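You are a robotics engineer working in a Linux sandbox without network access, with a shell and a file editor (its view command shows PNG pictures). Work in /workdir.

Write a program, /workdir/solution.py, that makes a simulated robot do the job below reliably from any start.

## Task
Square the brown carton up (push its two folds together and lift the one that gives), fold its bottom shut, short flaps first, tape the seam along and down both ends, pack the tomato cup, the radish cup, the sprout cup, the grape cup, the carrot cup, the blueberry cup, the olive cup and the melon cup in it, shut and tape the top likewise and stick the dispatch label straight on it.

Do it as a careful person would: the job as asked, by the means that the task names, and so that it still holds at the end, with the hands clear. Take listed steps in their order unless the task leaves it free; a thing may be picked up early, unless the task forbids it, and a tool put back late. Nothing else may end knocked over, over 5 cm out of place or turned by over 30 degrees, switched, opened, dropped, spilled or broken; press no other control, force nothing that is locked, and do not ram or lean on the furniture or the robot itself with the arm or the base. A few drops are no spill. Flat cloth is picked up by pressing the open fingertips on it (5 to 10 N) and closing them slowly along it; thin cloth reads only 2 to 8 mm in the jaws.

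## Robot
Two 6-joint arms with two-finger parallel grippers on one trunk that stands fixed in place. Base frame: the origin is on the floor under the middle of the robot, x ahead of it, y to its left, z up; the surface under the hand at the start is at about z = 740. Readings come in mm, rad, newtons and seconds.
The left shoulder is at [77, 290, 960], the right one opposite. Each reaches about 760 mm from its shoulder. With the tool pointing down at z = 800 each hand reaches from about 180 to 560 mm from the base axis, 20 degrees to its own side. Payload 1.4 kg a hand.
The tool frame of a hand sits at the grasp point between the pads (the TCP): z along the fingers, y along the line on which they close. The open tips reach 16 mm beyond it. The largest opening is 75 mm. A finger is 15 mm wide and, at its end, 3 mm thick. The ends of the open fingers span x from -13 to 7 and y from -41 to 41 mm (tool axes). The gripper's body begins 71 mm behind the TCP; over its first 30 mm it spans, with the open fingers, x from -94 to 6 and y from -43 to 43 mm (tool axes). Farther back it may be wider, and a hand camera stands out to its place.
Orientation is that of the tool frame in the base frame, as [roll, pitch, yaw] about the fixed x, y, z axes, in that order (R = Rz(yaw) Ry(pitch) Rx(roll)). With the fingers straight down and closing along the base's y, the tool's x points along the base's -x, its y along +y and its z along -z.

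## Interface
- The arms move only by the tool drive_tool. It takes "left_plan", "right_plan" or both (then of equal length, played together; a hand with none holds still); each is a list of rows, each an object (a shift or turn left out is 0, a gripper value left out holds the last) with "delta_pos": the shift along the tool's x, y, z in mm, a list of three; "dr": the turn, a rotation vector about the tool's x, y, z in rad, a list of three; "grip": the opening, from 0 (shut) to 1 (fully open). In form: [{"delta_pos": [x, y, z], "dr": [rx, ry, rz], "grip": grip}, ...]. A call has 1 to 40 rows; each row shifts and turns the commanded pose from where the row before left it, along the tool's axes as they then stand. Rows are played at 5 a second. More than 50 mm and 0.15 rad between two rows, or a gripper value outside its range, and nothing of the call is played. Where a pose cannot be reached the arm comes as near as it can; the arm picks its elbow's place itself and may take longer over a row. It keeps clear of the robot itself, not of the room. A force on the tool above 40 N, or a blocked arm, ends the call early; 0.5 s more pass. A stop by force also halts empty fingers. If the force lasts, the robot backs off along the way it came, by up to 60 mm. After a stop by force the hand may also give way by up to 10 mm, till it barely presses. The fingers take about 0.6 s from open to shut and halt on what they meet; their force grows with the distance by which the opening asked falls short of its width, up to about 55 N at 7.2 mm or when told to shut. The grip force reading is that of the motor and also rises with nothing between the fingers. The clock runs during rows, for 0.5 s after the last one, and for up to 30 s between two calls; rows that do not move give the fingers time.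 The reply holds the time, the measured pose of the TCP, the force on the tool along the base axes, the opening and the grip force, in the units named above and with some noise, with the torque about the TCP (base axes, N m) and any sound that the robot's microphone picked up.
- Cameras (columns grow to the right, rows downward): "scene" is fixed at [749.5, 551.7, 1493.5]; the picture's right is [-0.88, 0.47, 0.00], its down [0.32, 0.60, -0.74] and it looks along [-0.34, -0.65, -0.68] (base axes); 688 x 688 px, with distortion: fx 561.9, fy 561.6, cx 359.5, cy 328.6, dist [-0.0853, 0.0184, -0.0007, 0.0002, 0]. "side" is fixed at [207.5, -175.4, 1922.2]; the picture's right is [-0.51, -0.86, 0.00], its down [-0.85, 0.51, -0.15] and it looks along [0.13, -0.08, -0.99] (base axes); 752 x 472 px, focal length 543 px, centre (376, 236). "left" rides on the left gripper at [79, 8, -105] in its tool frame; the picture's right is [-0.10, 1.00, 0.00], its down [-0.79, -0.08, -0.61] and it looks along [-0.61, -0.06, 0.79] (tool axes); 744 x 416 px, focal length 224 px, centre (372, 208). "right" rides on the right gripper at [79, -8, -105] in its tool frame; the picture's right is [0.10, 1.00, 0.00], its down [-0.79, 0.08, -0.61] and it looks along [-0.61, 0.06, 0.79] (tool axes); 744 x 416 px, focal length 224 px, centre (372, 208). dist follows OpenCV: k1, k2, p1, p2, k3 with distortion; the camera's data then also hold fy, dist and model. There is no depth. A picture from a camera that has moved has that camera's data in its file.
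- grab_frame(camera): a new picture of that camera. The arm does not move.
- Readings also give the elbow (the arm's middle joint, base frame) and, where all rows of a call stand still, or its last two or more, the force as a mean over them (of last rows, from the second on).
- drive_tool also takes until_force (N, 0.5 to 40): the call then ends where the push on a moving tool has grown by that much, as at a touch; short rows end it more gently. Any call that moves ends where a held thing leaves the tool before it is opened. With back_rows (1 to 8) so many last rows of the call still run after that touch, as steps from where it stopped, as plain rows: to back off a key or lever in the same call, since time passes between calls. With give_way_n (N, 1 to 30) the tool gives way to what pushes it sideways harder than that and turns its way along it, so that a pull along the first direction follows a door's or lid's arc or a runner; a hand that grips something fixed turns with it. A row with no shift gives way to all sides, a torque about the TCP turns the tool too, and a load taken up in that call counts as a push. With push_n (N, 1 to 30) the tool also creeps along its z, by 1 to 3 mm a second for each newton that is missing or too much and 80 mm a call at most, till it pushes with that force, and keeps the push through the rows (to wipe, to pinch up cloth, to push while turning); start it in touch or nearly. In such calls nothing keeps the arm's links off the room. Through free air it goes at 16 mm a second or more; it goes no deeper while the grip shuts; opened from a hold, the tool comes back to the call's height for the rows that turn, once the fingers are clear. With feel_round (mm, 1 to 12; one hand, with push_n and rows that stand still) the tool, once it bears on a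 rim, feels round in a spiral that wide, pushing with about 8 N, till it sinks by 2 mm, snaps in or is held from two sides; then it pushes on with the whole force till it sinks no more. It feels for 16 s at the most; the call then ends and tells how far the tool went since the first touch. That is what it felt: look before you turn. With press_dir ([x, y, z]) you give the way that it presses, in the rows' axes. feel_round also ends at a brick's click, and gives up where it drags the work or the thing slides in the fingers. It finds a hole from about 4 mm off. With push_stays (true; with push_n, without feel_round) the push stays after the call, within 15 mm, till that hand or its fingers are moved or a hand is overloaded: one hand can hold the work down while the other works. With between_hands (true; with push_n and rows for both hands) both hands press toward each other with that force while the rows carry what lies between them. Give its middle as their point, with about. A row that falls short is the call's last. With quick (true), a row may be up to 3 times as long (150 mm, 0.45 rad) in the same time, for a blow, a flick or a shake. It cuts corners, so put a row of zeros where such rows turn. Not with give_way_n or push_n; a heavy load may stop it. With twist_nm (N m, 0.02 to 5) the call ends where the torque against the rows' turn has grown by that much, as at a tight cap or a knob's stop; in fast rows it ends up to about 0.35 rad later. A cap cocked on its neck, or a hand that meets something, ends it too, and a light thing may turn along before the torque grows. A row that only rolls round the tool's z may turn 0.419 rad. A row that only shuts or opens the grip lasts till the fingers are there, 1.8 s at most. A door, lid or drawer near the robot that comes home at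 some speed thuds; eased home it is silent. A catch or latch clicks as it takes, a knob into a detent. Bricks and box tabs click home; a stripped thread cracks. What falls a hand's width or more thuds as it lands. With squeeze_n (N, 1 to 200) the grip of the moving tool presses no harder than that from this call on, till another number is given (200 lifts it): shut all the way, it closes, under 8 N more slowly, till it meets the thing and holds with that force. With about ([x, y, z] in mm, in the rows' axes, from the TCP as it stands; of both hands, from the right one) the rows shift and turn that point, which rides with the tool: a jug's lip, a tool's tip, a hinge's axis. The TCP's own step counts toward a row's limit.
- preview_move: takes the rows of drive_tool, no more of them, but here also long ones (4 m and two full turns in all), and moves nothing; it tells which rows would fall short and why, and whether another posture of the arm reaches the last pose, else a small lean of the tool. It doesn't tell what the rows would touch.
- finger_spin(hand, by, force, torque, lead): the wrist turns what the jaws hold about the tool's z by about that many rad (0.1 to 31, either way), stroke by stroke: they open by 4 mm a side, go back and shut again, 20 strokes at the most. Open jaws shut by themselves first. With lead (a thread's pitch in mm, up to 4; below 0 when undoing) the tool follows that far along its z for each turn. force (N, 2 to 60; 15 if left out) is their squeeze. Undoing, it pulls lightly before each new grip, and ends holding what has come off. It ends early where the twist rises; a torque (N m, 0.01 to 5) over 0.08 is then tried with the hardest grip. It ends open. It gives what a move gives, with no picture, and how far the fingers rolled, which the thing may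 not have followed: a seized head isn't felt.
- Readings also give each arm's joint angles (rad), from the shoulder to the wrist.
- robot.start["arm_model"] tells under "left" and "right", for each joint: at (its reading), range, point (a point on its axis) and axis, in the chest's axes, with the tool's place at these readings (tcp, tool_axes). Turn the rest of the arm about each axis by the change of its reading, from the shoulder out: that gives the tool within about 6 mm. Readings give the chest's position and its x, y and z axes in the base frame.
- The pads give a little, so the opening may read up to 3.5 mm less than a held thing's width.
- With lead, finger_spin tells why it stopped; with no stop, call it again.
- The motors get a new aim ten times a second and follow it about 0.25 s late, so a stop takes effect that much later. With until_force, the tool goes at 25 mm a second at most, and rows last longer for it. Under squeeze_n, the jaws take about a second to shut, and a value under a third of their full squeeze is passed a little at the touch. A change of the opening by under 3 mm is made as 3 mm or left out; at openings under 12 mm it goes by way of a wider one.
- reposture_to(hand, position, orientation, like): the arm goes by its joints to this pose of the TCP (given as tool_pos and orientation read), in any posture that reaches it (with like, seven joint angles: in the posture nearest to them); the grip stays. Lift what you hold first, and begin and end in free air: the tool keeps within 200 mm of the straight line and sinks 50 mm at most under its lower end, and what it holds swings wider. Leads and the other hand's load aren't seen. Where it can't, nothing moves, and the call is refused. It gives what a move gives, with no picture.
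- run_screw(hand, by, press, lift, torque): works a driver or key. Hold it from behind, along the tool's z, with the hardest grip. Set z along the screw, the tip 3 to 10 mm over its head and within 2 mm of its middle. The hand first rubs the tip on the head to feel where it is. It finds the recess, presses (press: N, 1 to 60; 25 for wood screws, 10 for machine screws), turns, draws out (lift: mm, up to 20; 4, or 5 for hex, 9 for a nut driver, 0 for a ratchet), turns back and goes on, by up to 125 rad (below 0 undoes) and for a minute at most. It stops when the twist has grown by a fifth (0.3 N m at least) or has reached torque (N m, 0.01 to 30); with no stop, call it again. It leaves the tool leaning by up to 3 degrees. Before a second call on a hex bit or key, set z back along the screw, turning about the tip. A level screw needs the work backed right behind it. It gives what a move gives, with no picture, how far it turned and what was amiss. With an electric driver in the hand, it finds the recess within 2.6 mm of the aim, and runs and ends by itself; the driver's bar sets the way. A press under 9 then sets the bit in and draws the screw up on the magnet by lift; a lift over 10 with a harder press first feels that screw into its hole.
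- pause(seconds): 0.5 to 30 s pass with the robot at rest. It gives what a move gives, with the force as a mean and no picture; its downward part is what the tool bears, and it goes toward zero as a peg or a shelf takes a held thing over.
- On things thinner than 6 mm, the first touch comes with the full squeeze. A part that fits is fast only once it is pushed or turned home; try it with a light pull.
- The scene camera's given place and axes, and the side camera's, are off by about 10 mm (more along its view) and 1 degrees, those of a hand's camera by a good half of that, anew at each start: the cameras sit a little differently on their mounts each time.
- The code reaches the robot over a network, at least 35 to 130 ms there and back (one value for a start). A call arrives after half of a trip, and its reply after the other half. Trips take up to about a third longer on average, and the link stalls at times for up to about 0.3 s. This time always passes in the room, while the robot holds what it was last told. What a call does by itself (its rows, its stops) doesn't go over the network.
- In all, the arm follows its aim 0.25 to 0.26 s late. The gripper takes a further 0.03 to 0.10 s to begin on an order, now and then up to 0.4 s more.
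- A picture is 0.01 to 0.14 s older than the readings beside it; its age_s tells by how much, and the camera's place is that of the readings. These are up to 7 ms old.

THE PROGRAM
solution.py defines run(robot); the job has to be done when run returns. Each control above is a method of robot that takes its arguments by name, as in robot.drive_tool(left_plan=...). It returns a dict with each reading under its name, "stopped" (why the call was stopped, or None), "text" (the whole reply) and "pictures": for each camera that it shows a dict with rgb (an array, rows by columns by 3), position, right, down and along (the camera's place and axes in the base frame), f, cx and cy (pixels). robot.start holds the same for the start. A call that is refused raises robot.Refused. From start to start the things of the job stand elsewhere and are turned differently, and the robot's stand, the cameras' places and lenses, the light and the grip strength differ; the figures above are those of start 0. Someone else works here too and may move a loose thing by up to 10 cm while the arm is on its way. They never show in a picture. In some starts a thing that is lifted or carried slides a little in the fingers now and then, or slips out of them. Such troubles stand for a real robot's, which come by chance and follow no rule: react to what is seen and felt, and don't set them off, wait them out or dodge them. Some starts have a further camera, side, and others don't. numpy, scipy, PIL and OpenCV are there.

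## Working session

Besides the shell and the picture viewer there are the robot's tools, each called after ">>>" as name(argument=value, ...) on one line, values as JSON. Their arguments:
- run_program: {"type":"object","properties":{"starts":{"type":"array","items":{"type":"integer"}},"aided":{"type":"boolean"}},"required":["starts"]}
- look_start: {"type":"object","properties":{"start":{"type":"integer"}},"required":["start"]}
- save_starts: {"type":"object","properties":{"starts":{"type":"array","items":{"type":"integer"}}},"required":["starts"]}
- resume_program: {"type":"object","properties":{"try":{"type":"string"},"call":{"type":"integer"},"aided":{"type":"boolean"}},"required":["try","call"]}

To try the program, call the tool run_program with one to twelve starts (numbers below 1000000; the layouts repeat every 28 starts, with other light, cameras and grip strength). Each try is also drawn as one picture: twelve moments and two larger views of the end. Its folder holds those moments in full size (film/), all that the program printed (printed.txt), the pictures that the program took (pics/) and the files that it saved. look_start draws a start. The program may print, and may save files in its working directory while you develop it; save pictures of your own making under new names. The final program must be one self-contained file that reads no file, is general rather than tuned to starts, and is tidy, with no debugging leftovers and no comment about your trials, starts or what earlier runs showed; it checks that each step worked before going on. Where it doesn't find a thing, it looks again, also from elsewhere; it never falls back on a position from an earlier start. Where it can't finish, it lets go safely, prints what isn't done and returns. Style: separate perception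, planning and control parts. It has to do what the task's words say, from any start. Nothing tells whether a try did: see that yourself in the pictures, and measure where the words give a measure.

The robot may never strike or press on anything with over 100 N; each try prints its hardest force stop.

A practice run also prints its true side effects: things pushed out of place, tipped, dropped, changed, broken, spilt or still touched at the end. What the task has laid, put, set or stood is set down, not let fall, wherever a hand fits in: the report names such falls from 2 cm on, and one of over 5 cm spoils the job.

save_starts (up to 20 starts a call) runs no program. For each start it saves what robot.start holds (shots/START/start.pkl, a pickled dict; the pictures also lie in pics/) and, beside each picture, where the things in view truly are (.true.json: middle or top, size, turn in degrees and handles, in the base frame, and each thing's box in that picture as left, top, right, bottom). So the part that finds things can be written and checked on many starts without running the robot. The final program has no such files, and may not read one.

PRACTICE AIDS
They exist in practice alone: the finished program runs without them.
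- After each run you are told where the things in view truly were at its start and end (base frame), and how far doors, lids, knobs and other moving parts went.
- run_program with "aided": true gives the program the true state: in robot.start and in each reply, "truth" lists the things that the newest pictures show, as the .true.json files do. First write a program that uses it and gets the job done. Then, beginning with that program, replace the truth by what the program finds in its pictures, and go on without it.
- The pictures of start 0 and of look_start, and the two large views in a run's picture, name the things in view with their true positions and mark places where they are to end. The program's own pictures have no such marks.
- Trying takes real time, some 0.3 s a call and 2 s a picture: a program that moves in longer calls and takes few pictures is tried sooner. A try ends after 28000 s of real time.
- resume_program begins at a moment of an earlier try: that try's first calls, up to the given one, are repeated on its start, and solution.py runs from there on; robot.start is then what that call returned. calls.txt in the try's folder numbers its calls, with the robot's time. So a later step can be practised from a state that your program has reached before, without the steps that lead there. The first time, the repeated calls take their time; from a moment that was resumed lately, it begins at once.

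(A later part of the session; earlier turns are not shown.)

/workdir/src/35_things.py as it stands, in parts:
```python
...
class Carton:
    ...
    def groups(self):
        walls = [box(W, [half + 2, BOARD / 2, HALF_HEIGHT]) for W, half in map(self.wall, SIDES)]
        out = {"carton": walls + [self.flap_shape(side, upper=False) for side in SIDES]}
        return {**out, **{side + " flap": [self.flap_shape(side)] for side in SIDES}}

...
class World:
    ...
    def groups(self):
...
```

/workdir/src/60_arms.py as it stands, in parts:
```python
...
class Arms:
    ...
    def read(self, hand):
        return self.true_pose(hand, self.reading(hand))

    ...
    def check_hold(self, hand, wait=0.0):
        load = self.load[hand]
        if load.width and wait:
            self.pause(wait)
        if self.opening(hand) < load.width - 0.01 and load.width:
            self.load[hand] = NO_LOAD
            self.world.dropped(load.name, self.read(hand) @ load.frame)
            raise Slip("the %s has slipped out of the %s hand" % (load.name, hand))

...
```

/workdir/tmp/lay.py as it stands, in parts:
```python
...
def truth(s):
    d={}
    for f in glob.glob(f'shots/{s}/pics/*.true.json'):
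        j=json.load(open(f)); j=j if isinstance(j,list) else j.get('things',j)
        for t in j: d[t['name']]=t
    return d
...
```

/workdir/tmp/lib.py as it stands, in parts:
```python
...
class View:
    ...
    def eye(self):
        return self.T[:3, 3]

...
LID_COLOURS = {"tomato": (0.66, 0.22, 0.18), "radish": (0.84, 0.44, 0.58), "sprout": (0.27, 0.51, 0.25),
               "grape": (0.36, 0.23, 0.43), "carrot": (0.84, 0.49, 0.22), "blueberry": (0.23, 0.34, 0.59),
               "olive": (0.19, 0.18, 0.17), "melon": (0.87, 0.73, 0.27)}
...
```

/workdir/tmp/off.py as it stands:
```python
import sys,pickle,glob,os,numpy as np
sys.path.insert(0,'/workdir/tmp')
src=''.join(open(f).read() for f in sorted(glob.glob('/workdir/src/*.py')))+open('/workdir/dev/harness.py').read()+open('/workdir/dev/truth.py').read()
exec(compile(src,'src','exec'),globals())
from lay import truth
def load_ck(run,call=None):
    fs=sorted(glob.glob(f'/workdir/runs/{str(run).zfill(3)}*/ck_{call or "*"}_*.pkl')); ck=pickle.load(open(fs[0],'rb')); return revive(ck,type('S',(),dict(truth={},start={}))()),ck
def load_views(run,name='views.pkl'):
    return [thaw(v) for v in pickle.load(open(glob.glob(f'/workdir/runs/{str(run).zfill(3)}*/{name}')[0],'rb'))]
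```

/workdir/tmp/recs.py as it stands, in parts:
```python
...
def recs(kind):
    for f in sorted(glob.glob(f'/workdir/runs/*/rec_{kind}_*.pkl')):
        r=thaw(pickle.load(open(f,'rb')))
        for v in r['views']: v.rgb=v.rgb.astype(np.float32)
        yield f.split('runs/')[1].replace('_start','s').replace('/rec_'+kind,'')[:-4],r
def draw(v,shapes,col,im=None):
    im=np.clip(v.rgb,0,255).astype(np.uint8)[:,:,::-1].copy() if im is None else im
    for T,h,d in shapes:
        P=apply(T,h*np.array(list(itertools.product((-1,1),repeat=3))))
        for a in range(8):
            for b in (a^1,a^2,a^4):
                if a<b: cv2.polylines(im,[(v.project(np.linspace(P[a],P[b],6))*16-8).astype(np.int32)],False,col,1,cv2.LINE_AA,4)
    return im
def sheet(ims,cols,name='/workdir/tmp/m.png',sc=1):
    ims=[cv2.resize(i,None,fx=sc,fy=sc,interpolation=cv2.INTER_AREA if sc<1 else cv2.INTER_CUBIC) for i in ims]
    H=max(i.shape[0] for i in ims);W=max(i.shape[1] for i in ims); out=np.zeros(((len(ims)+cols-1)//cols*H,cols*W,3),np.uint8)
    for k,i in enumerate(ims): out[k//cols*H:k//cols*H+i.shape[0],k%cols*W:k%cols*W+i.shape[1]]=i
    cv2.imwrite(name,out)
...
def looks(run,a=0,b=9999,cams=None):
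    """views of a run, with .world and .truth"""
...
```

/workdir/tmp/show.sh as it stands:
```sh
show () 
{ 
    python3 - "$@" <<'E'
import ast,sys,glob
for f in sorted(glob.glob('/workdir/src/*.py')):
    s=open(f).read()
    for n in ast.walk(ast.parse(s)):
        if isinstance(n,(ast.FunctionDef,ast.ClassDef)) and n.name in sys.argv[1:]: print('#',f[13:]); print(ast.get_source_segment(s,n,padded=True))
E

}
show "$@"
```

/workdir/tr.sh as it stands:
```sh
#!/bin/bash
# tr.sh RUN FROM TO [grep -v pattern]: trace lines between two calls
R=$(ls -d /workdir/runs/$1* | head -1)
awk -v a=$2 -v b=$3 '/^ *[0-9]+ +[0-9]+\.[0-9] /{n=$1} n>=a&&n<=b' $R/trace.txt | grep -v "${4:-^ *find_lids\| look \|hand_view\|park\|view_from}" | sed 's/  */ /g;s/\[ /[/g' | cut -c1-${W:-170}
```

>>> resume_program(try="118_start299", call=292, aided=true)

```text
start 299: the program crashed; ended at 566 s after 2 calls; force stops 0; side effects: cup carton back bottom is still touched; cup carton front bottom is still touched; picture: runs/120_start299/film.png
truly, at the start (base frame, mm): brown carton middle [485.0, -85.0, 742.0], turned -90.0 degrees; tomato cup middle [602.0, 113.0, 770.0], turned -149.0 degrees; brown carton inside top [443.0, -85.0, 828.0], turned -90.0 degrees; radish cup middle [377.0, -674.0, 770.0], turned -130.0 degrees; sprout cup middle [460.0, 218.0, 770.0], turned 165.0 degrees; grape cup middle [488.0, 302.0, 770.0], turned -94.0 degrees; carrot cup middle [642.0, 240.0, 770.0], turned 48.0 degrees; blueberry cup middle [493.0, 108.0, 770.0], turned 110.0 degrees; olive cup middle [704.0, -5.0, 770.0], turned -159.0 degrees; melon cup middle [549.0, 203.0, 770.0], turned -158.0 degrees; dispatch label middle [560.0, -625.0, 815.0], turned -90.0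 degrees; brown carton back bottom flap middle [394.0, -255.0, 752.0], turned to 0.0 degrees (shut 90.0, open 0.0); brown carton front bottom flap middle [394.0, -85.0, 742.0], turned to 0.0 degrees (shut 90.0, open 0.0); brown carton back wall middle [485.0, -255.0, 752.0], turned to 178.0 degrees (shut 90.0, open 0.0); brown carton left bottom flap middle [398.0, -45.0, 749.0], turned to 0.0 degrees (shut 90.0, open 0.0); brown carton left wall middle [485.0, -45.0, 749.0], turned to 2.0 degrees (shut 90.0, open 0.0)
truly, at the end (base frame, mm): brown carton middle [320.0, -84.0, 874.0], turned -88.0 degrees; tomato cup middle [422.0, 376.0, 770.0], turned -118.0 degrees; brown carton inside top [406.0, -81.0, 916.0], turned -88.0 degrees; radish cup middle [377.0, -674.0, 770.0], turned -130.0 degrees; sprout cup middle [623.0, 376.0, 770.0], turned 156.0 degrees; grape cup middle [488.0, 302.0, 770.0], turned -94.0 degrees; carrot cup middle [642.0, 240.0, 770.0], turned 48.0 degrees; blueberry cup middle [375.0, 276.0, 770.0], turned 130.0 degrees; olive cup middle [704.0, -5.0, 770.0], turned -159.0 degrees; melon cup middle [574.0, 301.0, 770.0], turned -147.0 degrees; dispatch label middle [560.0, -625.0, 815.0], turned -90.0 degrees; brown carton left bottom flap middle [405.0, 6.0, 914.0], turned to 94.8 degrees (shut 90.0, open 0.0); brown carton back bottom flap middle [450.0, -72.0, 922.0], turned to 89.4 degrees (shut 90.0, open 0.0); brown carton left wall middle [401.0, 49.0, 874.0], turned to 92.1 degrees (shut 90.0, open 0.0); brown carton back wall middle [493.0, -71.0, 874.0], turned to 87.9 degrees (shut 90.0, open 0.0); brown carton front bottom flap middle [363.0, -82.0, 922.0], turned to 90.4 degrees (shut 90.0, open 0.0)
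truly, parts that move: brown carton back bottom flap turns from 90 (shut) to 0 (open) degrees: 0 at the start, -8.7 to 90.4 on the way, 89.4 at the end; brown carton front bottom flap turns from 90 (shut) to 0 (open) degrees: 0 at the start, -5.1 to 90.5 on the way, 90.4 at the end; brown carton back wall turns from 90 (shut) to 0 (open) degrees: 178 at the start, 45 to 178 on the way, 87.9 at the end; brown carton left bottom flap turns from 90 (shut) to 0 (open) degrees: 0 at the start, 0 to 156 on the way, 94.8 at the end; brown carton left wall turns from 90 (shut) to 0 (open) degrees: 2 at the start, 2 to 118 on the way, 92.1 at the end; brown carton left top flap turns from 90 (shut) to 0 (open) degrees: 0 at the start, 0 to 3.3 on the way, 1.2 at the end; brown carton front top flap turns from 90 (shut) to 0 (open) degrees: 0 at the start, 0 to 0.2 on the way, 0.2 at the end; brown carton back top flap turns from 90 (shut) to 0 (open) degrees: 0 at the start, 0 to 0 on the way, 0 at the end
resumed at 292 off 1.0
Traceback (most recent call last):
  File "solution.py", line 3523, in run
    gun_in_hand(job, "now")
    ~~~~~~~~~~~^^^^^^^^^^^^
  File "solution.py", line 3516, in gun_in_hand
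    t = seen(vs).get("tape gun") or next(v for k, v in seen(vs).items() if "gun" in k)
                                    ~~~~^^^^^^^^^^^^^^^^^^^^^^^^^^^^^^^^^^^^^^^^^^^^^^
StopIteration
```

```bash
cd /workdir; ls runs/119_start302/pics runs/120_start299/pics; python3 - <<'E'
import cv2,glob,numpy as np
ims=[]
for r in ('119_start302','120_start299'):
    fs=sorted(glob.glob(f'/workdir/runs/{r}/pics/*.png'))
    R=[f for f in fs if 'right' in f]; S=[f for f in fs if 'scene' in f]
    a=cv2.imread(R[-2 if r[:3]=='119' else -1]); b=cv2.imread(S[-2 if r[:3]=='119' else -1])
    b=cv2.resize(b[120:420,120:480],(499,416),interpolation=cv2.INTER_CUBIC)
    ims.append(np.hstack([a,b]))
cv2.imwrite('/workdir/tmp/m.png',np.vstack(ims))
E
```

```text
runs/119_start302/pics:
246_right.json
246_right.png
247_scene.json
247_scene.png
249_right.json
249_right.png
250_scene.json
250_scene.png

runs/120_start299/pics:
334_right.json
334_right.png
335_scene.json
335_scene.png
```

View /workdir/tmp/m.png

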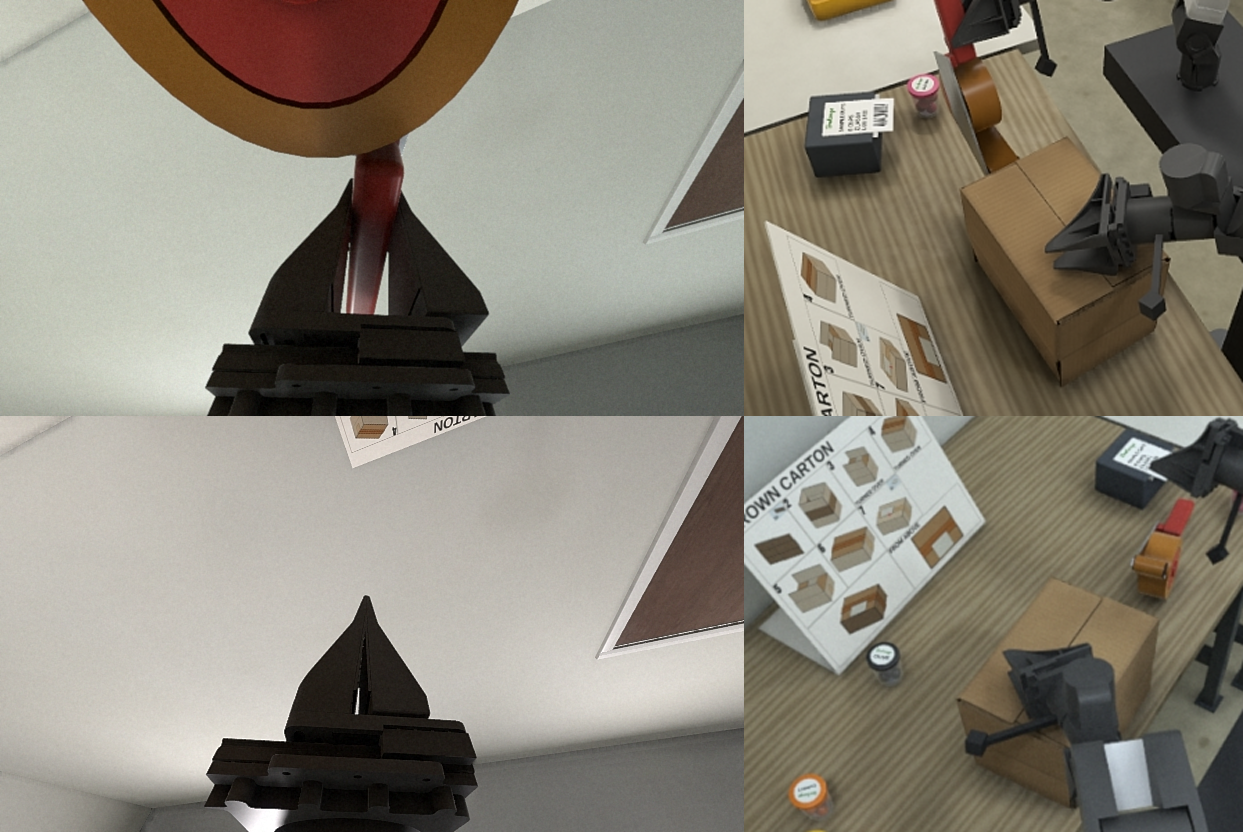

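```bash
cd /workdir; cat > tmp/t2.py <<'E'
import sys; sys.path.insert(0,'/workdir/tmp')
exec(open('/workdir/tmp/recs.py').read())
vs=looks('118_start299',296,330)
for v in vs: print(v.call,v.camera,{k:{a:np.round(b).tolist() if a!='box' else 0 for a,b in t.items() if a in('centre','yaw','tilt','handles')} for k,t in v.truth.items() if 'gun' in k})
ims=[draw(v,[],0) for v in vs if v.camera=='right'][:3]+[draw(v,[],0)[100:516,:] for v in vs if v.camera=='scene'][:1]
sheet(ims,2,sc=0.8)
E
python3 tmp/t2.py; ls runs/118_start302/film; grep -c . runs/118_start302/trace.txt; W=150 ./tr.sh 118_start302 232 250
```

```text
302 left {'red tape gun': {'centre': [429.0, -470.0, 789.0], 'yaw': 105.0, 'tilt': 90, 'handles': [[453.0, -560.0, 772.0]]}}
304 right {}
305 scene {}
306 side {}
308 right {}
310 right {'red tape gun': {'centre': [429.0, -470.0, 789.0], 'yaw': 105.0, 'tilt': 90, 'handles': [[453.0, -560.0, 772.0]]}}
311 scene {'red tape gun': {'centre': [429.0, -470.0, 789.0], 'yaw': 105.0, 'tilt': 90, 'handles': [[453.0, -560.0, 772.0]]}}
312 side {'red tape gun': {'centre': [429.0, -470.0, 789.0], 'yaw': 105.0, 'tilt': 90, 'handles': [[453.0, -560.0, 772.0]]}}
314 right {}
315 scene {}
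316 side {}
318 right {'red tape gun': {'centre': [429.0, -470.0, 789.0], 'yaw': 105.0, 'tilt': 90, 'handles': [[453.0, -560.0, 772.0]]}}
320 right {'red tape gun': {'centre': [429.0, -470.0, 789.0], 'yaw': 105.0, 'tilt': 90, 'handles': [[453.0, -560.0, 772.0]]}}
321 scene {'red tape gun': {'centre': [429.0, -470.0, 789.0], 'yaw': 105.0, 'tilt': 90, 'handles': [[453.0, -560.0, 772.0]]}}
322 side {'red tape gun': {'centre': [429.0, -470.0, 789.0], 'yaw': 105.0, 'tilt': 90, 'handles': [[453.0, -560.0, 772.0]]}}
324 right {}
325 scene {}
326 side {}
328 left {}
330 right {}
00_0s.png
01_25s.png
02_75s.png
03_104s.png
04_138s.png
05_186s.png
06_244s.png
07_288s.png
08_332s.png
09_404s.png
10_539s.png
11_549s.png
392
232 523.3 let_go:2110 R[374 -477 773] e[6 6 4] a3 F[2 -2 0] o21.8 
233 524.5 let_go:2111 R[370 -480 771] e[1 3 2] a1 F[-3 1 0] o51.5 
234 526.2 leave_gun:2590 R[369 -482 877] e[0 1 -2] a0 F[-2 1 -2] o51.5 
 fit_carton 0.14 at [403. -81. 874.] yaw -86 pitch 0 roll 0 skew 86 up [93, 94, 89, 91] low [0, 0, 0, 0]
 true at [389. 169. 874.] yaw -83 pitch 0 roll -0 skew 92 up [95, 95, 53, 53] low [0, 0, 0, 0]
 fit_carton 0.17 at [436. -33. 874.] yaw -72 pitch 0 roll 0 skew 76 up [93, 94, 89, 90] low [0, 0, 0, 0]
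 true at [389. 169. 874.] yaw -83 pitch 0 roll -0 skew 92 up [95, 95, 53, 53] low [0, 0, 0, 0]
 fit_carton 0.09 at [407. -82. 874.] yaw -85 pitch 0 roll 0 skew 76 up [93, 94, 89, 88] low [0, 0, 0, 0]
 true at [389. 169. 874.] yaw -83 pitch 0 roll -0 skew 92 up [95, 95, 53, 53] low [0, 0, 0, 0]
 fit_carton 0.12 at [410. -78. 874.] yaw -85 pitch 0 roll 0 skew 73 up [93, 94, 89, 87] low [0, 0, 0, 0]
 true at [389. 169. 874.] yaw -83 pitch 0 roll -0 skew 92 up [95, 95, 53, 53] low [0, 0, 0, 0]
 Traceback (most recent call last):
 File "solution.py", line 3447, in steps
 try: getattr(job, name)()
 ~~~~~~~~~~~~~~~~~~^^
 File "solution.py", line 3114, in seal_bottom
 self.seal(self.site)
 ~~~~~~~~~^^^^^^^^^^^
 File "solution.py", line 3104, in seal
 self.tape(True)
 ~~~~~~~~~^^^^^^
 File "solution.py", line 3088, in tape
 self.insist(lay, lambda: self.bent(HANDS, dict(near=80, far=80), near=55, far=55) and self.eyes.taped(),
 ~~~~~~~~~~~^^^^^^^^^^^^^^^^^^^^^^^^^^^^^^^^^^^^^^^^^^^^^^^^^^^^^^^^^^^^^^^^^^^^^^^^^^^^^^^^^^^^^^^^^^^^^
 "the tape is not along the seam and down the end")
 ^^^^^^^^^^^^^^^^^^^^^^^^^^^^^^^^^^^^^^^^^^^^^^^^^^
 File "solution.py", line 2992, in insist
 if done():
 ~~~~^^
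 File "solution.py", line 3088, in <lambda>
 self.insist(lay, lambda: self.bent(HANDS, dict(near=80, far=80), near=55, far=55) and self.eyes.taped(),
 ~~~~~~~~~^^^^^^^^^^^^^^^^^^^^^^^^^^^^^^^^^^^^^^^^^^^^^^^
 File "solution.py", line 3070, in bent
 flaps = self.eyes.carton(*hands, or_else=[self.world.carton.but(**failed)]).upper
 ~~~~~~~~~~~~~~~~^^^^^^^^^^^^^^^^^^^^^^^^^^^^^^^^^^^^^^^^^^^^^^^^^^^
 File "solution.py", line 2296, in carton
 raise Trouble("the carton is not as it should be")
<run_path>.Trouble: the carton is not as it should be
```

View /workdir/tmp/m.png

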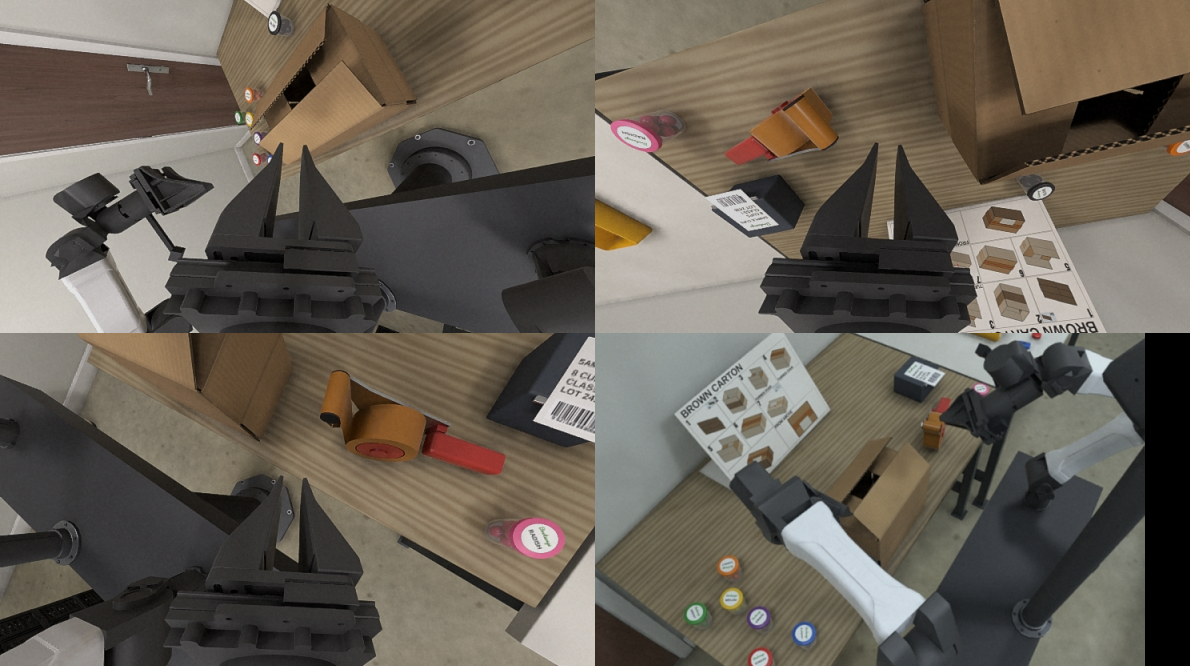

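```bash
cd /workdir; grep -H "slipped" runs/*/printed.txt | grep -v Traceback | sed 's/runs\///; s/\/printed.txt//; s/Trouble: the //; s/ has slipped out of the//' | awk -F: '{a[$1]=a[$1] "; " $2} END{for(k in a) print k a[k]}' | sort | cut -c1-200; echo; for r in runs/11[0-8]*; do echo -n "$(basename $r):$(grep -c . $r/calls.txt) "; done; echo; grep -h "left the tool" runs/11[4-8]*/trace.txt | awk '{print $3}' | cut -d: -f1 | sort | uniq -c
```

```text
112_start197; tape gun right hand
112_start198; grape left hand
114_start198; grape the grape left hand
114_start201; radish the radish right hand; grape the grape left hand
115_start288; melon left hand
115_start292; tomato left hand
115_start296; tape gun right hand
118_start299; [survey 58] [ready_gun 136] [square_up 220] [stand_up 234] tape gun right hand
118_start300; tape gun right hand; carrot left hand; olive left hand
118_start305; carrot left hand
118_start306; tape gun right hand
118_start308; grape left hand; grape left hand

110_start94:848 111_start94:907 112_start11:829 112_start196:936 112_start197:909 112_start198:526 112_start200:985 112_start201:343 112_start202:924 112_start203:75 113_start11:223 113_start196:219 113_start61:201 113_start94:205 114_start11:327 114_start197:347 114_start198:314 114_start201:354 115_start288:867 115_start289:251 115_start290:309 115_start291:332 115_start292:900 115_start293:905 115_start294:848 115_start295:802 115_start296:1028 115_start297:954 116_start290:430 117_start293:1057 118_start298:873 118_start299:384 118_start300:979 118_start301:870 118_start302:246 118_start303:903 118_start304:836 118_start305:954 118_start306:438 118_start307:919 118_start308:656 118_start309:922 
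      2 lean_on
      1 leave
      1 leave_cup
      6 lift_cup
      3 lift_gun
      3 lower_into_car
      1 press_through
      3 withdraw
```

```bash
cd /workdir; W=170 ./tr.sh 118_start308 585 656 | grep -v "^ *$" | head -70; cat src/52_grips.py | sed -n 1,135p
```

```text
585 1239.3 lift_cup:2426 L[516 358 868] e[-2 2 -5] a0 F[2 -1 -4] o53.0 
586 1243.0 lower_into_car:2493 L[388 -17 988] e[-1 4 -2] a0 F[5 -1 0] o53.0 
587 1245.3 reach_into_car:2486 L[398 -38 881] e[0 3 1] a1 F[-6 4 0] o53.0 
588 1246.0 reach_into_car:2487 L[397 -40 879] e[-1 3 0] a1 F[-5 3 -2] o53.0 
589 1246.8 reach_into_car:2487 L[399 -41 880] e[0 3 1] a1 F[-5 2 0] o53.0 
590 1249.2 reach_into_car:2489 L[402 -52 803] e[-1 2 1] a0 F[0 0 3] o53.0 
591 1250.0 let_go:2110 L[402 -52 801] e[-1 2 -1] a0 F[0 1 1] o53.0 
592 1251.1 let_go:2111 L[402 -52 801] e[0 2 -1] a0 F[-4 2 1] o61.0 
593 1252.3 lower_into_car:2498 L[403 -51 837] e[1 2 -3] a0 F[0 0 -2] o61.0 
594 1253.7 lower_into_car:2499 L[398 -39 879] e[-1 2 -1] a0 F[6 -4 -1] o43.0 
595 1255.8 reach_into_car:2486 L[367 -32 838] e[0 3 0] a0 F[-1 1 0] o10.0 
596 1256.6 reach_into_car:2487 L[366 -34 837] e[-1 3 0] a0 F[-4 3 0] o0.0 
597 1257.3 reach_into_car:2487 L[368 -35 838] e[0 2 0] a1 F[-5 4 1] o0.0 
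598 1258.1 reach_into_car:2487 L[368 -36 838] e[1 2 0] a1 F[-1 2 1] o0.0 
599 1263.5 reach_into_car:2489 L[400 -44 844] e[1 2 -1] a1 F[-3 2 0] o0.0 
600 1264.5 nudge:2515 L[399 -44 881] e[0 2 -4] a1 F[1 -1 -2] o0.0 
 fit_carton 0.96 at [394. 29. 793.] yaw -95 pitch 0 roll 0 skew 87 up [1, 3, 2, 2] low [95, 94, 88, 89]
 true at [394. 30. 790.] yaw -95 pitch 0 roll 0 skew 88 up [0, 1, 1, 1] low [95, 94, 88, 89]
607 1278.0 hover:2411 L[441 400 860] e[-1 2 -3] a1 F[4 2 -1] o75.0 
608 1279.0 hover:2412 L[441 398 832] e[-1 1 0] a1 F[1 1 4] o75.0 
610 1280.3 lift_cup:2418 L[441 399 793] e[-1 1 -1] a1 F[-1 0 3] o75.0 
611 1282.7 lift_cup:2419 L[441 400 793] e[-1 2 -1] a0 F[0 0 0] o53.0 
612 1284.1 lift_cup:2426 L[441 401 870] e[-1 3 -4] a1 F[4 -1 -4] o53.0 
613 1287.2 lower_into_car:2493 L[490 293 962] e[126 312 -28] a80 F[0 0 0] o24.0 stopped in row 6 (left hand): the held thing left the tool; the commanded pose iheard: thu
 ?? lower_into_carton:2493 left [364. -19. 990.] j4 0.72 left flap/b33 49 arm 346: the grape has slipped out of the left hand
615 1289.5 let_go:2110 L[490 292 963] e[0 -1 1] a0 F[0 1 0] o0.0 
616 1290.7 let_go:2111 L[490 292 963] e[0 0 1] a0 F[0 0 0] o15.0 
617 1291.5 let_go:2110 R[129 -563 988] e[-1 -3 3] a1 F[0 0 0] o0.0 
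618 1292.7 let_go:2111 R[129 -563 988] e[-1 -3 3] a1 F[0 0 -1] o15.0 
620 1296.4 anchor left
622 1300.3 hover:2411 L[480 317 864] e[0 1 0] a1 F[-8 -3 1] o75.0 
623 1301.3 hover:2412 L[479 317 832] e[-1 1 1] a1 F[-2 -1 2] o75.0 
625 1302.6 lift_cup:2418 L[480 318 795] e[0 2 2] a1 F[0 0 2] o75.0 
626 1305.0 lift_cup:2419 L[480 317 794] e[0 0 1] a0 F[0 1 0] o53.0 
627 1306.4 lift_cup:2426 L[480 316 871] e[0 0 -2] a0 F[-1 -1 -3] o53.0 
628 1309.0 lower_into_car:2493 L[514 189 988] e[149 206 -2] a19 F[0 0 0] o27.0 stopped in row 6 (left hand): the held thing left the tool; the commanded pose i
 ?? lower_into_carton:2493 left [364. -17. 990.] j4 0.79 left flap/b33 54 arm 342: the grape has slipped out of the left hand
630 1311.3 let_go:2110 L[514 189 988] e[0 0 0] a0 F[-1 0 -1] o0.0 
631 1312.5 let_go:2111 L[514 189 988] e[0 0 0] a0 F[0 0 0] o15.0 
633 1317.6 anchor left
 Traceback (most recent call last):
 File "solution.py", line 3447, in steps
 try: getattr(job, name)()
 ~~~~~~~~~~~~~~~~~~^^
 File "solution.py", line 3127, in pack
 self.insist(lambda: self.handling.pack(name, slot), lambda: name in world.packed, "the %s cup is not packed" % name)
 ~~~~~~~~~~~^^^^^^^^^^^^^^^^^^^^^^^^^^^^^^^^^^^^^^^^^^^^^^^^^^^^^^^^^^^^^^^^^^^^^^^^^^^^^^^^^^^^^^^^^^^^^^^^^^^^^^^^^
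 File "solution.py", line 2994, in insist
 raise Trouble(failure)
<run_path>.Trouble: the grape cup is not packed


# ============================================== planning: cups and the tape gun

LID_SKIRT = 55.0


def cup_grip(foot, head, lean):
    """The pads on the lid of an upright cup. A hand that leans far takes it with its very ends."""
    height, depth = LID_SKIRT + np.interp(lean, [60, 69], [0, 5]), np.interp(abs(lean), [35, 65], [2, 9])
    return tool_at(foot + Z * height, down(foot, head, lean)[:3, :3], vec(-6, 0, depth))


def side_grip(C, lean):
    """The pads on the lid of a lying cup, such that the hand has this lean once the cup stands."""
    return C @ cup_grip(np.zeros(3), 0 if lean > 0 else 180, lean)


def over(grip, height):
    """A pose on the way to a grip: from above, and for a hand that reaches far out also from behind."""
    return shifted(grip, height * (Z - flat(grip[:3, 2]) * np.interp(-grip[2, 2], [0.4, 0.65], [0.6, 0])))


def grip_strain(kin, hand, room, grip):
    if kin.slack(grip) <= 0:
        return 9.0
    return max(strain(kin, T, room, hand_balls(hand, FULL_OPENING), want=18)[0] for T in (grip, over(grip, 70)))


def grip_options(kin, hand, room, foot, lean):
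    """The least strain with which a hand at this lean takes or leaves a cup, and its heading then."""
    radial, asides = bearing(foot - kin.base), range(-180, 180, 15) if abs(lean) < 50 else range(-30, 31, 5)
    return min((grip_strain(kin, hand, room, cup_grip(foot, radial + aside, lean)) + abs(aside) / 1000, radial + aside)
               for aside in asides)


def best_move(kin, hand, room, takes, spots):
    """Given ways (strain, heading) to take a cup, by lean: the best (strain, lean, heading, spot, heading there) by
    which to stand it on one of the spots."""
    plans = []
    for lean, (value, head) in takes.items():
        for rank, spot in enumerate(spots if value < 1 else []):
            there, last = grip_options(kin, hand, room, spot, lean)
            plans.append((max(value, there) + abs(lean) / 250 + rank / 40, lean, head, spot, last))
            if there < 0.3:
                break
    return min(plans, key=lambda plan: plan[0], default=(9.0,))


def plan_cup_move(kin, hand, room, foot, spots):
    takes = {lean: grip_options(kin, hand, room, foot, lean) for lean in (-15, 0, 15, 30, 42, 52, 60, 66, 69)}
    return best_move(kin, hand, room, takes, spots)


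def righting_grips(kin, hand, room, C):
    return {lean: (grip_strain(kin, hand, room, side_grip(C, lean)), None) for lean in (-45, -38, 42, 50, 58, 66)}


def plan_lying_move(kin, hand, room, C, spots):
    """The best (strain, lean, new frame) by which to lay a cup that cannot be stood up where it lies so that it can."""
    takes = {lean: grip_strain(kin, hand, room, side_grip(C, lean)) for size in range(40, 141, 10) for lean in (size, -size)}
    goals = [(min(value for value, _ in righting_grips(kin, hand, room, G).values()) + rank / 40, G)
             for rank, spot in enumerate(spots[:8]) for way in range(0, 360, 30) for G in [lying_cup(spot, way)]]
    plans = [(max(value, takes[lean], grip_strain(kin, hand, room, side_grip(G, lean))) + abs(abs(lean) - 90) / 200, lean, G)
             for value, G in sorted(goals, key=lambda goal: goal[0])[:25] for lean in takes if takes[lean] < 1]
    return min(plans, key=lambda plan: plan[0], default=(9.0,))


def cups_among(world, balls):
    return [name for name, foot in world.cups.items() if Room({name: [cup_shape(foot)]}).clearance(balls) < 12]


def handy_spot(kin):
    return flat(kin.base) + X * 340 + Z * TABLE


def free_spots(world, kin, room, near, keep_out):
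    """Places in an arm's reach with room for a cup and a hand round it, those closest to `near` first."""
    grid = plane_grid((150, -750), (800, 650), 25.0, TABLE).reshape(-1, 3)
    balls = np.column_stack([grid + Z * 30, np.full(len(grid), CUP_RADIUS)])
    gaps = room.without("table").gaps(balls).min(0)
    if len(keep_out):
        apart = np.linalg.norm(balls[:, None, :3] - keep_out[None, :, :3], axis=2) - keep_out[:, 3] - CUP_RADIUS
        gaps = np.minimum(gaps, apart.min(1) + 10)
    reach = np.linalg.norm((grid - kin.base)[:, :2], axis=1)
    costs = np.linalg.norm(grid - near, axis=1) - 2 * np.minimum(gaps, 70) + 1.5 * np.maximum(reach - 420, 0)
    spots = []
    for k in np.argsort(costs):
        if gaps[k] > 32 and reach[k] < 700 and world.overhang(grid[k]) < -60 and all(norm(grid[k] - p) > 45 for p in spots):
            spots.append(grid[k])
    return spots[:30]


SLOTS = [((-84, 21), (-93, 58)), ((-88, -21), (-95, -58)), ((87, 21), (94, 58)), ((87, -21), (94, -58)),
         ((-54, 0),), ((11, 21), (1, 58)), ((11, -21), (1, -58)), ((54, 0),)]
FLOOR, RELEASE = -42.0, 61.0


def on_floor(carton, spot):
    """The floor lies lower between the short flaps."""
    return apply(carton.T, [*spot, FLOOR - (BOARD if abs(spot[0]) < HALF_LENGTH - FLAP else 0)])


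def plan_packing(kin, hand, room, carton, spot, lean):
    """How a hand at this lean stands a cup near a spot in the carton: the strain, and its poses from above the flaps down."""
    fingers, things = close_hand(hand, RELEASE), room.without("table")

    def way_in(p):
        foot = on_floor(carton, spot + p[1:])
        inward, outward = flat(carton.T[:3, 3] - foot), cross(foot - kin.base, Z)
        grip = cup_grip(np.zeros(3), bearing(carton.T[:3, 0] * SIDE[hand]) + p[0], lean)
        return [pose(turn(outward, tilt), foot + Z * up + inward * share) @ grip
                for up, tilt, share in ((190, 18, 0.2), (76, 4, 0.08), (36, 0, 0), (0, 0, 0))]

    def trouble(p):
        way, cup = way_in(p), np.append(on_floor(carton, spot + p[1:]) + Z * 50, CUP_RADIUS)
        value = max(*[strain(kin, T, room, fingers, want=9)[0] for T in way[1::2]], 1 - kin.slack(way[0]) / 0.25,
                    1 - things.gaps(cup[None]).min() / 9)
        return value + abs(p[0]) / 150 + norm(p[1:]) / 30

    p, value = minimise(trouble, [(aside, 0, 0) for aside in range(-24, 25, 8)], (4, 1.5, 1.5), rounds=10)
    return value, way_in(p)


def plan_cup_into(kin, hand, room, carton, foot, spot):
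    """The best (strain, lean, heading at the cup, poses in the carton) by which to pack a cup."""
    middle, plans = np.interp(spot[0] * SIDE[hand], [-85, -50, 10, 50, 88], [-27, -16, 6, 31, 45]), []
    for lean in middle + vec(-3, 0, 4):
        value, head = grip_options(kin, hand, room, foot, lean)
        there, way = plan_packing(kin, hand, room, carton, spot, lean)
        plans.append((max(value, there) + 0.1 * min(value, there) + abs(lean) / 400, lean, head, way))
    return min(plans, key=lambda plan: plan[0])


def nudging_hand(spot):
```

```bash
cd /workdir; cat runs/118_start308/printed.txt | tail -8 | cut -c1-200; cat > tmp/t2.py <<'E'
import sys; sys.path.insert(0,'/workdir/tmp')
exec(open('/workdir/tmp/recs.py').read())
vs=looks('118_start308',630,660)
for v in vs: print(v.call,v.camera,v.eye.round(),{k:(np.round(t['centre']).tolist(),t.get('tilt')) for k,t in v.truth.items() if 'cup' in k and t['centre'][1]>170} if v.call in (634,636) else '', {k:(C[:3,3].round(),C[:3,2].round(2)) for k,C in v.world.fallen.items()})
ims=[draw(v,sum([g for k,g in v.world.groups().items() if k in LID_COLOURS],[]),(0,255,0)) for v in vs if v.camera=='left']
sheet([ims[0],ims[2],ims[4],ims[-1]],2,sc=0.85)
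E
python3 tmp/t2.py; sed -n '/^class World/,$p' src/35_things.py; bash tmp/show.sh find_lying_cup lying_cup strain
```

```text
[survey 58] [ready_gun 159] [square_up 241] [stand_up 255] [seal_bottom 478] [turn_over 505] 613 1287.2 lower_into_car:2 stopped in row 6 (left hand): the held thing left the tool; 
Trouble: the grape has slipped out of the left hand
628 1309.0 lower_into_car:2 stopped in row 6 (left hand): the held thing left the tool; 
Trouble: the grape has slipped out of the left hand
Trouble: there is no way to stand the grape cup up
Trouble: there is no way to stand the grape cup up
Trouble: there is no way to stand the grape cup up
FAILED in pack call 656 the grape cup is not packed
634 left [ 397.  211. 1053.] {'grape cup': ([505.0, 287.0, 764.0], 84), 'carrot cup': ([348.0, 303.0, 770.0], 0), 'blueberry cup': ([378.0, 265.0, 764.0], 84), 'olive cup': ([655.0, 269.0, 770.0], 0), 'melon cup': ([583.0, 222.0, 770.0], 0)} {'grape': (array([494., 181., 761.]), array([1. , 0. , 0.1]))}
636 left [ 480.  254. 1132.] {'grape cup': ([505.0, 287.0, 764.0], 84), 'carrot cup': ([348.0, 303.0, 770.0], 0), 'blueberry cup': ([378.0, 265.0, 764.0], 84), 'olive cup': ([655.0, 269.0, 770.0], 0), 'melon cup': ([583.0, 222.0, 770.0], 0)} {'grape': (array([494., 181., 761.]), array([1. , 0. , 0.1]))}
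638 left [ 443.  214. 1071.]  {'grape': (array([494., 181., 761.]), array([1. , 0. , 0.1]))}
640 left [ 443.  311. 1006.]  {'grape': (array([516., 257., 761.]), array([-0.3,  0.9,  0.1]))}
642 left [ 375.  288. 1053.]  {'grape': (array([513., 258., 761.]), array([-0.3,  0.9,  0.1]))}
644 left [ 441.  349. 1131.]  {'grape': (array([513., 258., 761.]), array([-0.3,  0.9,  0.1]))}
646 left [ 419.  320. 1069.]  {'grape': (array([513., 258., 761.]), array([-0.3,  0.9,  0.1]))}
648 left [ 436.  311. 1005.]  {'grape': (array([514., 259., 761.]), array([-0.3,  0.9,  0.1]))}
650 left [ 371.  288. 1051.]  {'grape': (array([513., 260., 761.]), array([-0.3,  0.9,  0.1]))}
652 left [ 442.  351. 1132.]  {'grape': (array([513., 260., 761.]), array([-0.3,  0.9,  0.1]))}
654 left [ 418.  321. 1068.]  {'grape': (array([513., 260., 761.]), array([-0.3,  0.9,  0.1]))}
656 left [ 436.  312. 1003.]  {'grape': (array([514., 259., 761.]), array([-0.3,  0.9,  0.1]))}
class World:
    def __init__(self):
        self.cups, self.carton, self.gun, self.label, self.leaflet = {}, None, None, None, []
        self.table, self.packed, self.fallen = None, [], {}

    def taken(self, name):
        if name == "tape gun":
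            self.gun = None
        for things in (self.cups, self.fallen):
            things.pop(name, None)

    def left(self, name, T):
        """Notes a thing as left on the table, at or below a pose of its frame."""
        if name == "tape gun":
            self.gun = pose(turn(Z, bearing(T[:3, 0])), flat(T[:3, 3]) + Z * (TABLE + GUN_HEIGHT))
        elif name in LID_COLOURS:
            self.cups[name] = flat(apply(T, Z * CUP_HEIGHT / 2)) + Z * TABLE
            if T[2, 2] < 0.5:
                self.fallen[name] = lying_cup(self.cups[name], bearing(T[:3, 2]))

    def dropped(self, name, T):
        """A cup that has been dropped counts as fallen over till it is seen to stand."""
        self.left(name, T)
        if name in self.cups:
            self.fallen[name] = lying_cup(self.cups[name], 0)

    def overhang(self, points):
        """How far the points stand out beyond the table; below 0 if they are all on it."""
        T, half, _ = self.table
        return float((np.abs(apply(inv(T), points))[..., :2] - half[:2]).max())

    def groups(self):
        out = dict(FIXED_SHAPES)
        out.update({name: [cup_shape(foot)] for name, foot in self.cups.items()})
        out.update({name: [lying_cup_shape(C)] for name, C in self.fallen.items()})
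        if self.carton is not None:
            out.update(self.carton.groups())
        if self.gun is not None:
            out["gun"] = gun_shapes(self.gun)
        if self.label is not None:
            out["feeder"] = feeder_shapes(self.label)
        if self.leaflet:
            out["leaflet"] = self.leaflet
        return out


def filling(shapes):
    """Points, as balls of no size, that fill the parts of the shapes that are as low as a cup."""
    grid = plane_grid((100, -800), (900, 700), 14.0, 0).reshape(-1, 3)
    balls = np.vstack([np.column_stack([grid + Z * (TABLE + height), np.zeros(len(grid))]) for height in (5, 30, 55)])
    return balls[Room({"shapes": shapes}).gaps(balls).min(0) < 8]
# 35_things.py
def lying_cup(middle, way):
    """The frame of a cup on its side: at its foot, with z toward the lid, which faces the given way, and x downward."""
    axis = heading(way) * cosd(CUP_TAPER) + Z * sind(CUP_TAPER)
    return pose(axes_zx(axis, -Z), flat(middle) + Z * (TABLE + CUP_RADIUS - 3) - axis * CUP_HEIGHT / 2)
# 40_views.py
def find_lying_cup(view, name, guess, reach):
    """The frame of a cup that lies on its side near a guess, or None. Its lid's skirt shows as a band of full colour,
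    next to which the cup's contents show through its hazy wall."""
    green = np.clip(cv2.GaussianBlur(view.rgb[..., 1], (0, 0), 0.7), 0, 255)
    looks = np.dstack([view.hues(), 0.5 * np.log((green + 3) / (cv2.medianBlur(green.astype(np.uint8), 121) + 3.0))])

    def likeness(haze):
        colour = vec(*LID_COLOURS[name]) * (1 - haze) + 0.52 * haze
        mark = np.append(np.log(colour[::2] / colour[1]) - TABLE_HUES, 0.5 * math.log(colour[1] / 0.5))
        return ramp(np.linalg.norm(looks - mark, axis=2), 0.1 + 0.3 * norm(mark), 0.04 + 0.16 * norm(mark)).astype(np.float32)

    skirt, body = np.maximum(likeness(-0.15), likeness(0.12)), np.max([likeness(haze) for haze in (0.4, 0.6, 0.8, 0.95)], axis=0)
    bare = ramp(np.linalg.norm(looks[..., :2], axis=2), 0.2, 0.08).astype(np.float32)

    def scores(middle, way, shifts):
        C = lying_cup(middle, way)
        facing = bearing(apply(inv(C), view.eye))
        band = [heading(facing + aside) * CUP_RADIUS + Z * (CUP_HEIGHT - 3) for aside in range(-70, 71, 14)]
        inside, beside = ([heading(facing + 90) * aside + Z * up for aside in asides for up in (6, 18, 30)]
                          for asides in ((-14, -5, 5, 14), (-32, 32)))
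        means = [view.at(view.project(apply(C, points) + shifts[:, None]), image).mean(1)
                 for points, image in ((band, skirt), (inside, body), (beside, bare))]
        return means[0] * (0.15 + 0.85 * means[1]) * (0.4 + 0.6 * means[2])

    middle, way = guess, 0
    for far, step, turns in ((reach, 4.0, np.arange(0, 360, 15)), (9, 1.5, np.arange(-24, 25, 3))):
        shifts = plane_grid((-far, -far), (far + 1, far + 1), step, 0).reshape(-1, 3)
        table = np.array([scores(middle, way + turned, shifts) for turned in turns])
        weights = np.maximum(table - table.max() * (1 if far == reach else 0.85) + 1e-6, 0)
        middle, way = middle + weights.sum(0) @ shifts / weights.sum(), way + weights.sum(1) @ turns / weights.sum()
    return lying_cup(middle, way) if table.max() > 0.35 else None
# 50_paths.py
def strain(kin, T, room, tool_balls, skip=None, want=25.0):
    """How awkward a tool pose is: 0 with room to spare, 1 at a joint's end or in touch, more beyond.
    The balls that `skip` picks may touch. Also gives the arm's balls."""
    q = kin.inverse(T)
    if q is None:
        return 6 + norm(T[:3, 3] - kin.base) / 200, None
    balls = arm_balls(kin, q, tool_balls)
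    tested = balls if skip is None else np.delete(balls, skip, 0)
    return max(0.0, 1 - kin.margin(q) / 0.35, 1 - room.clearance(tested) / want), balls
```

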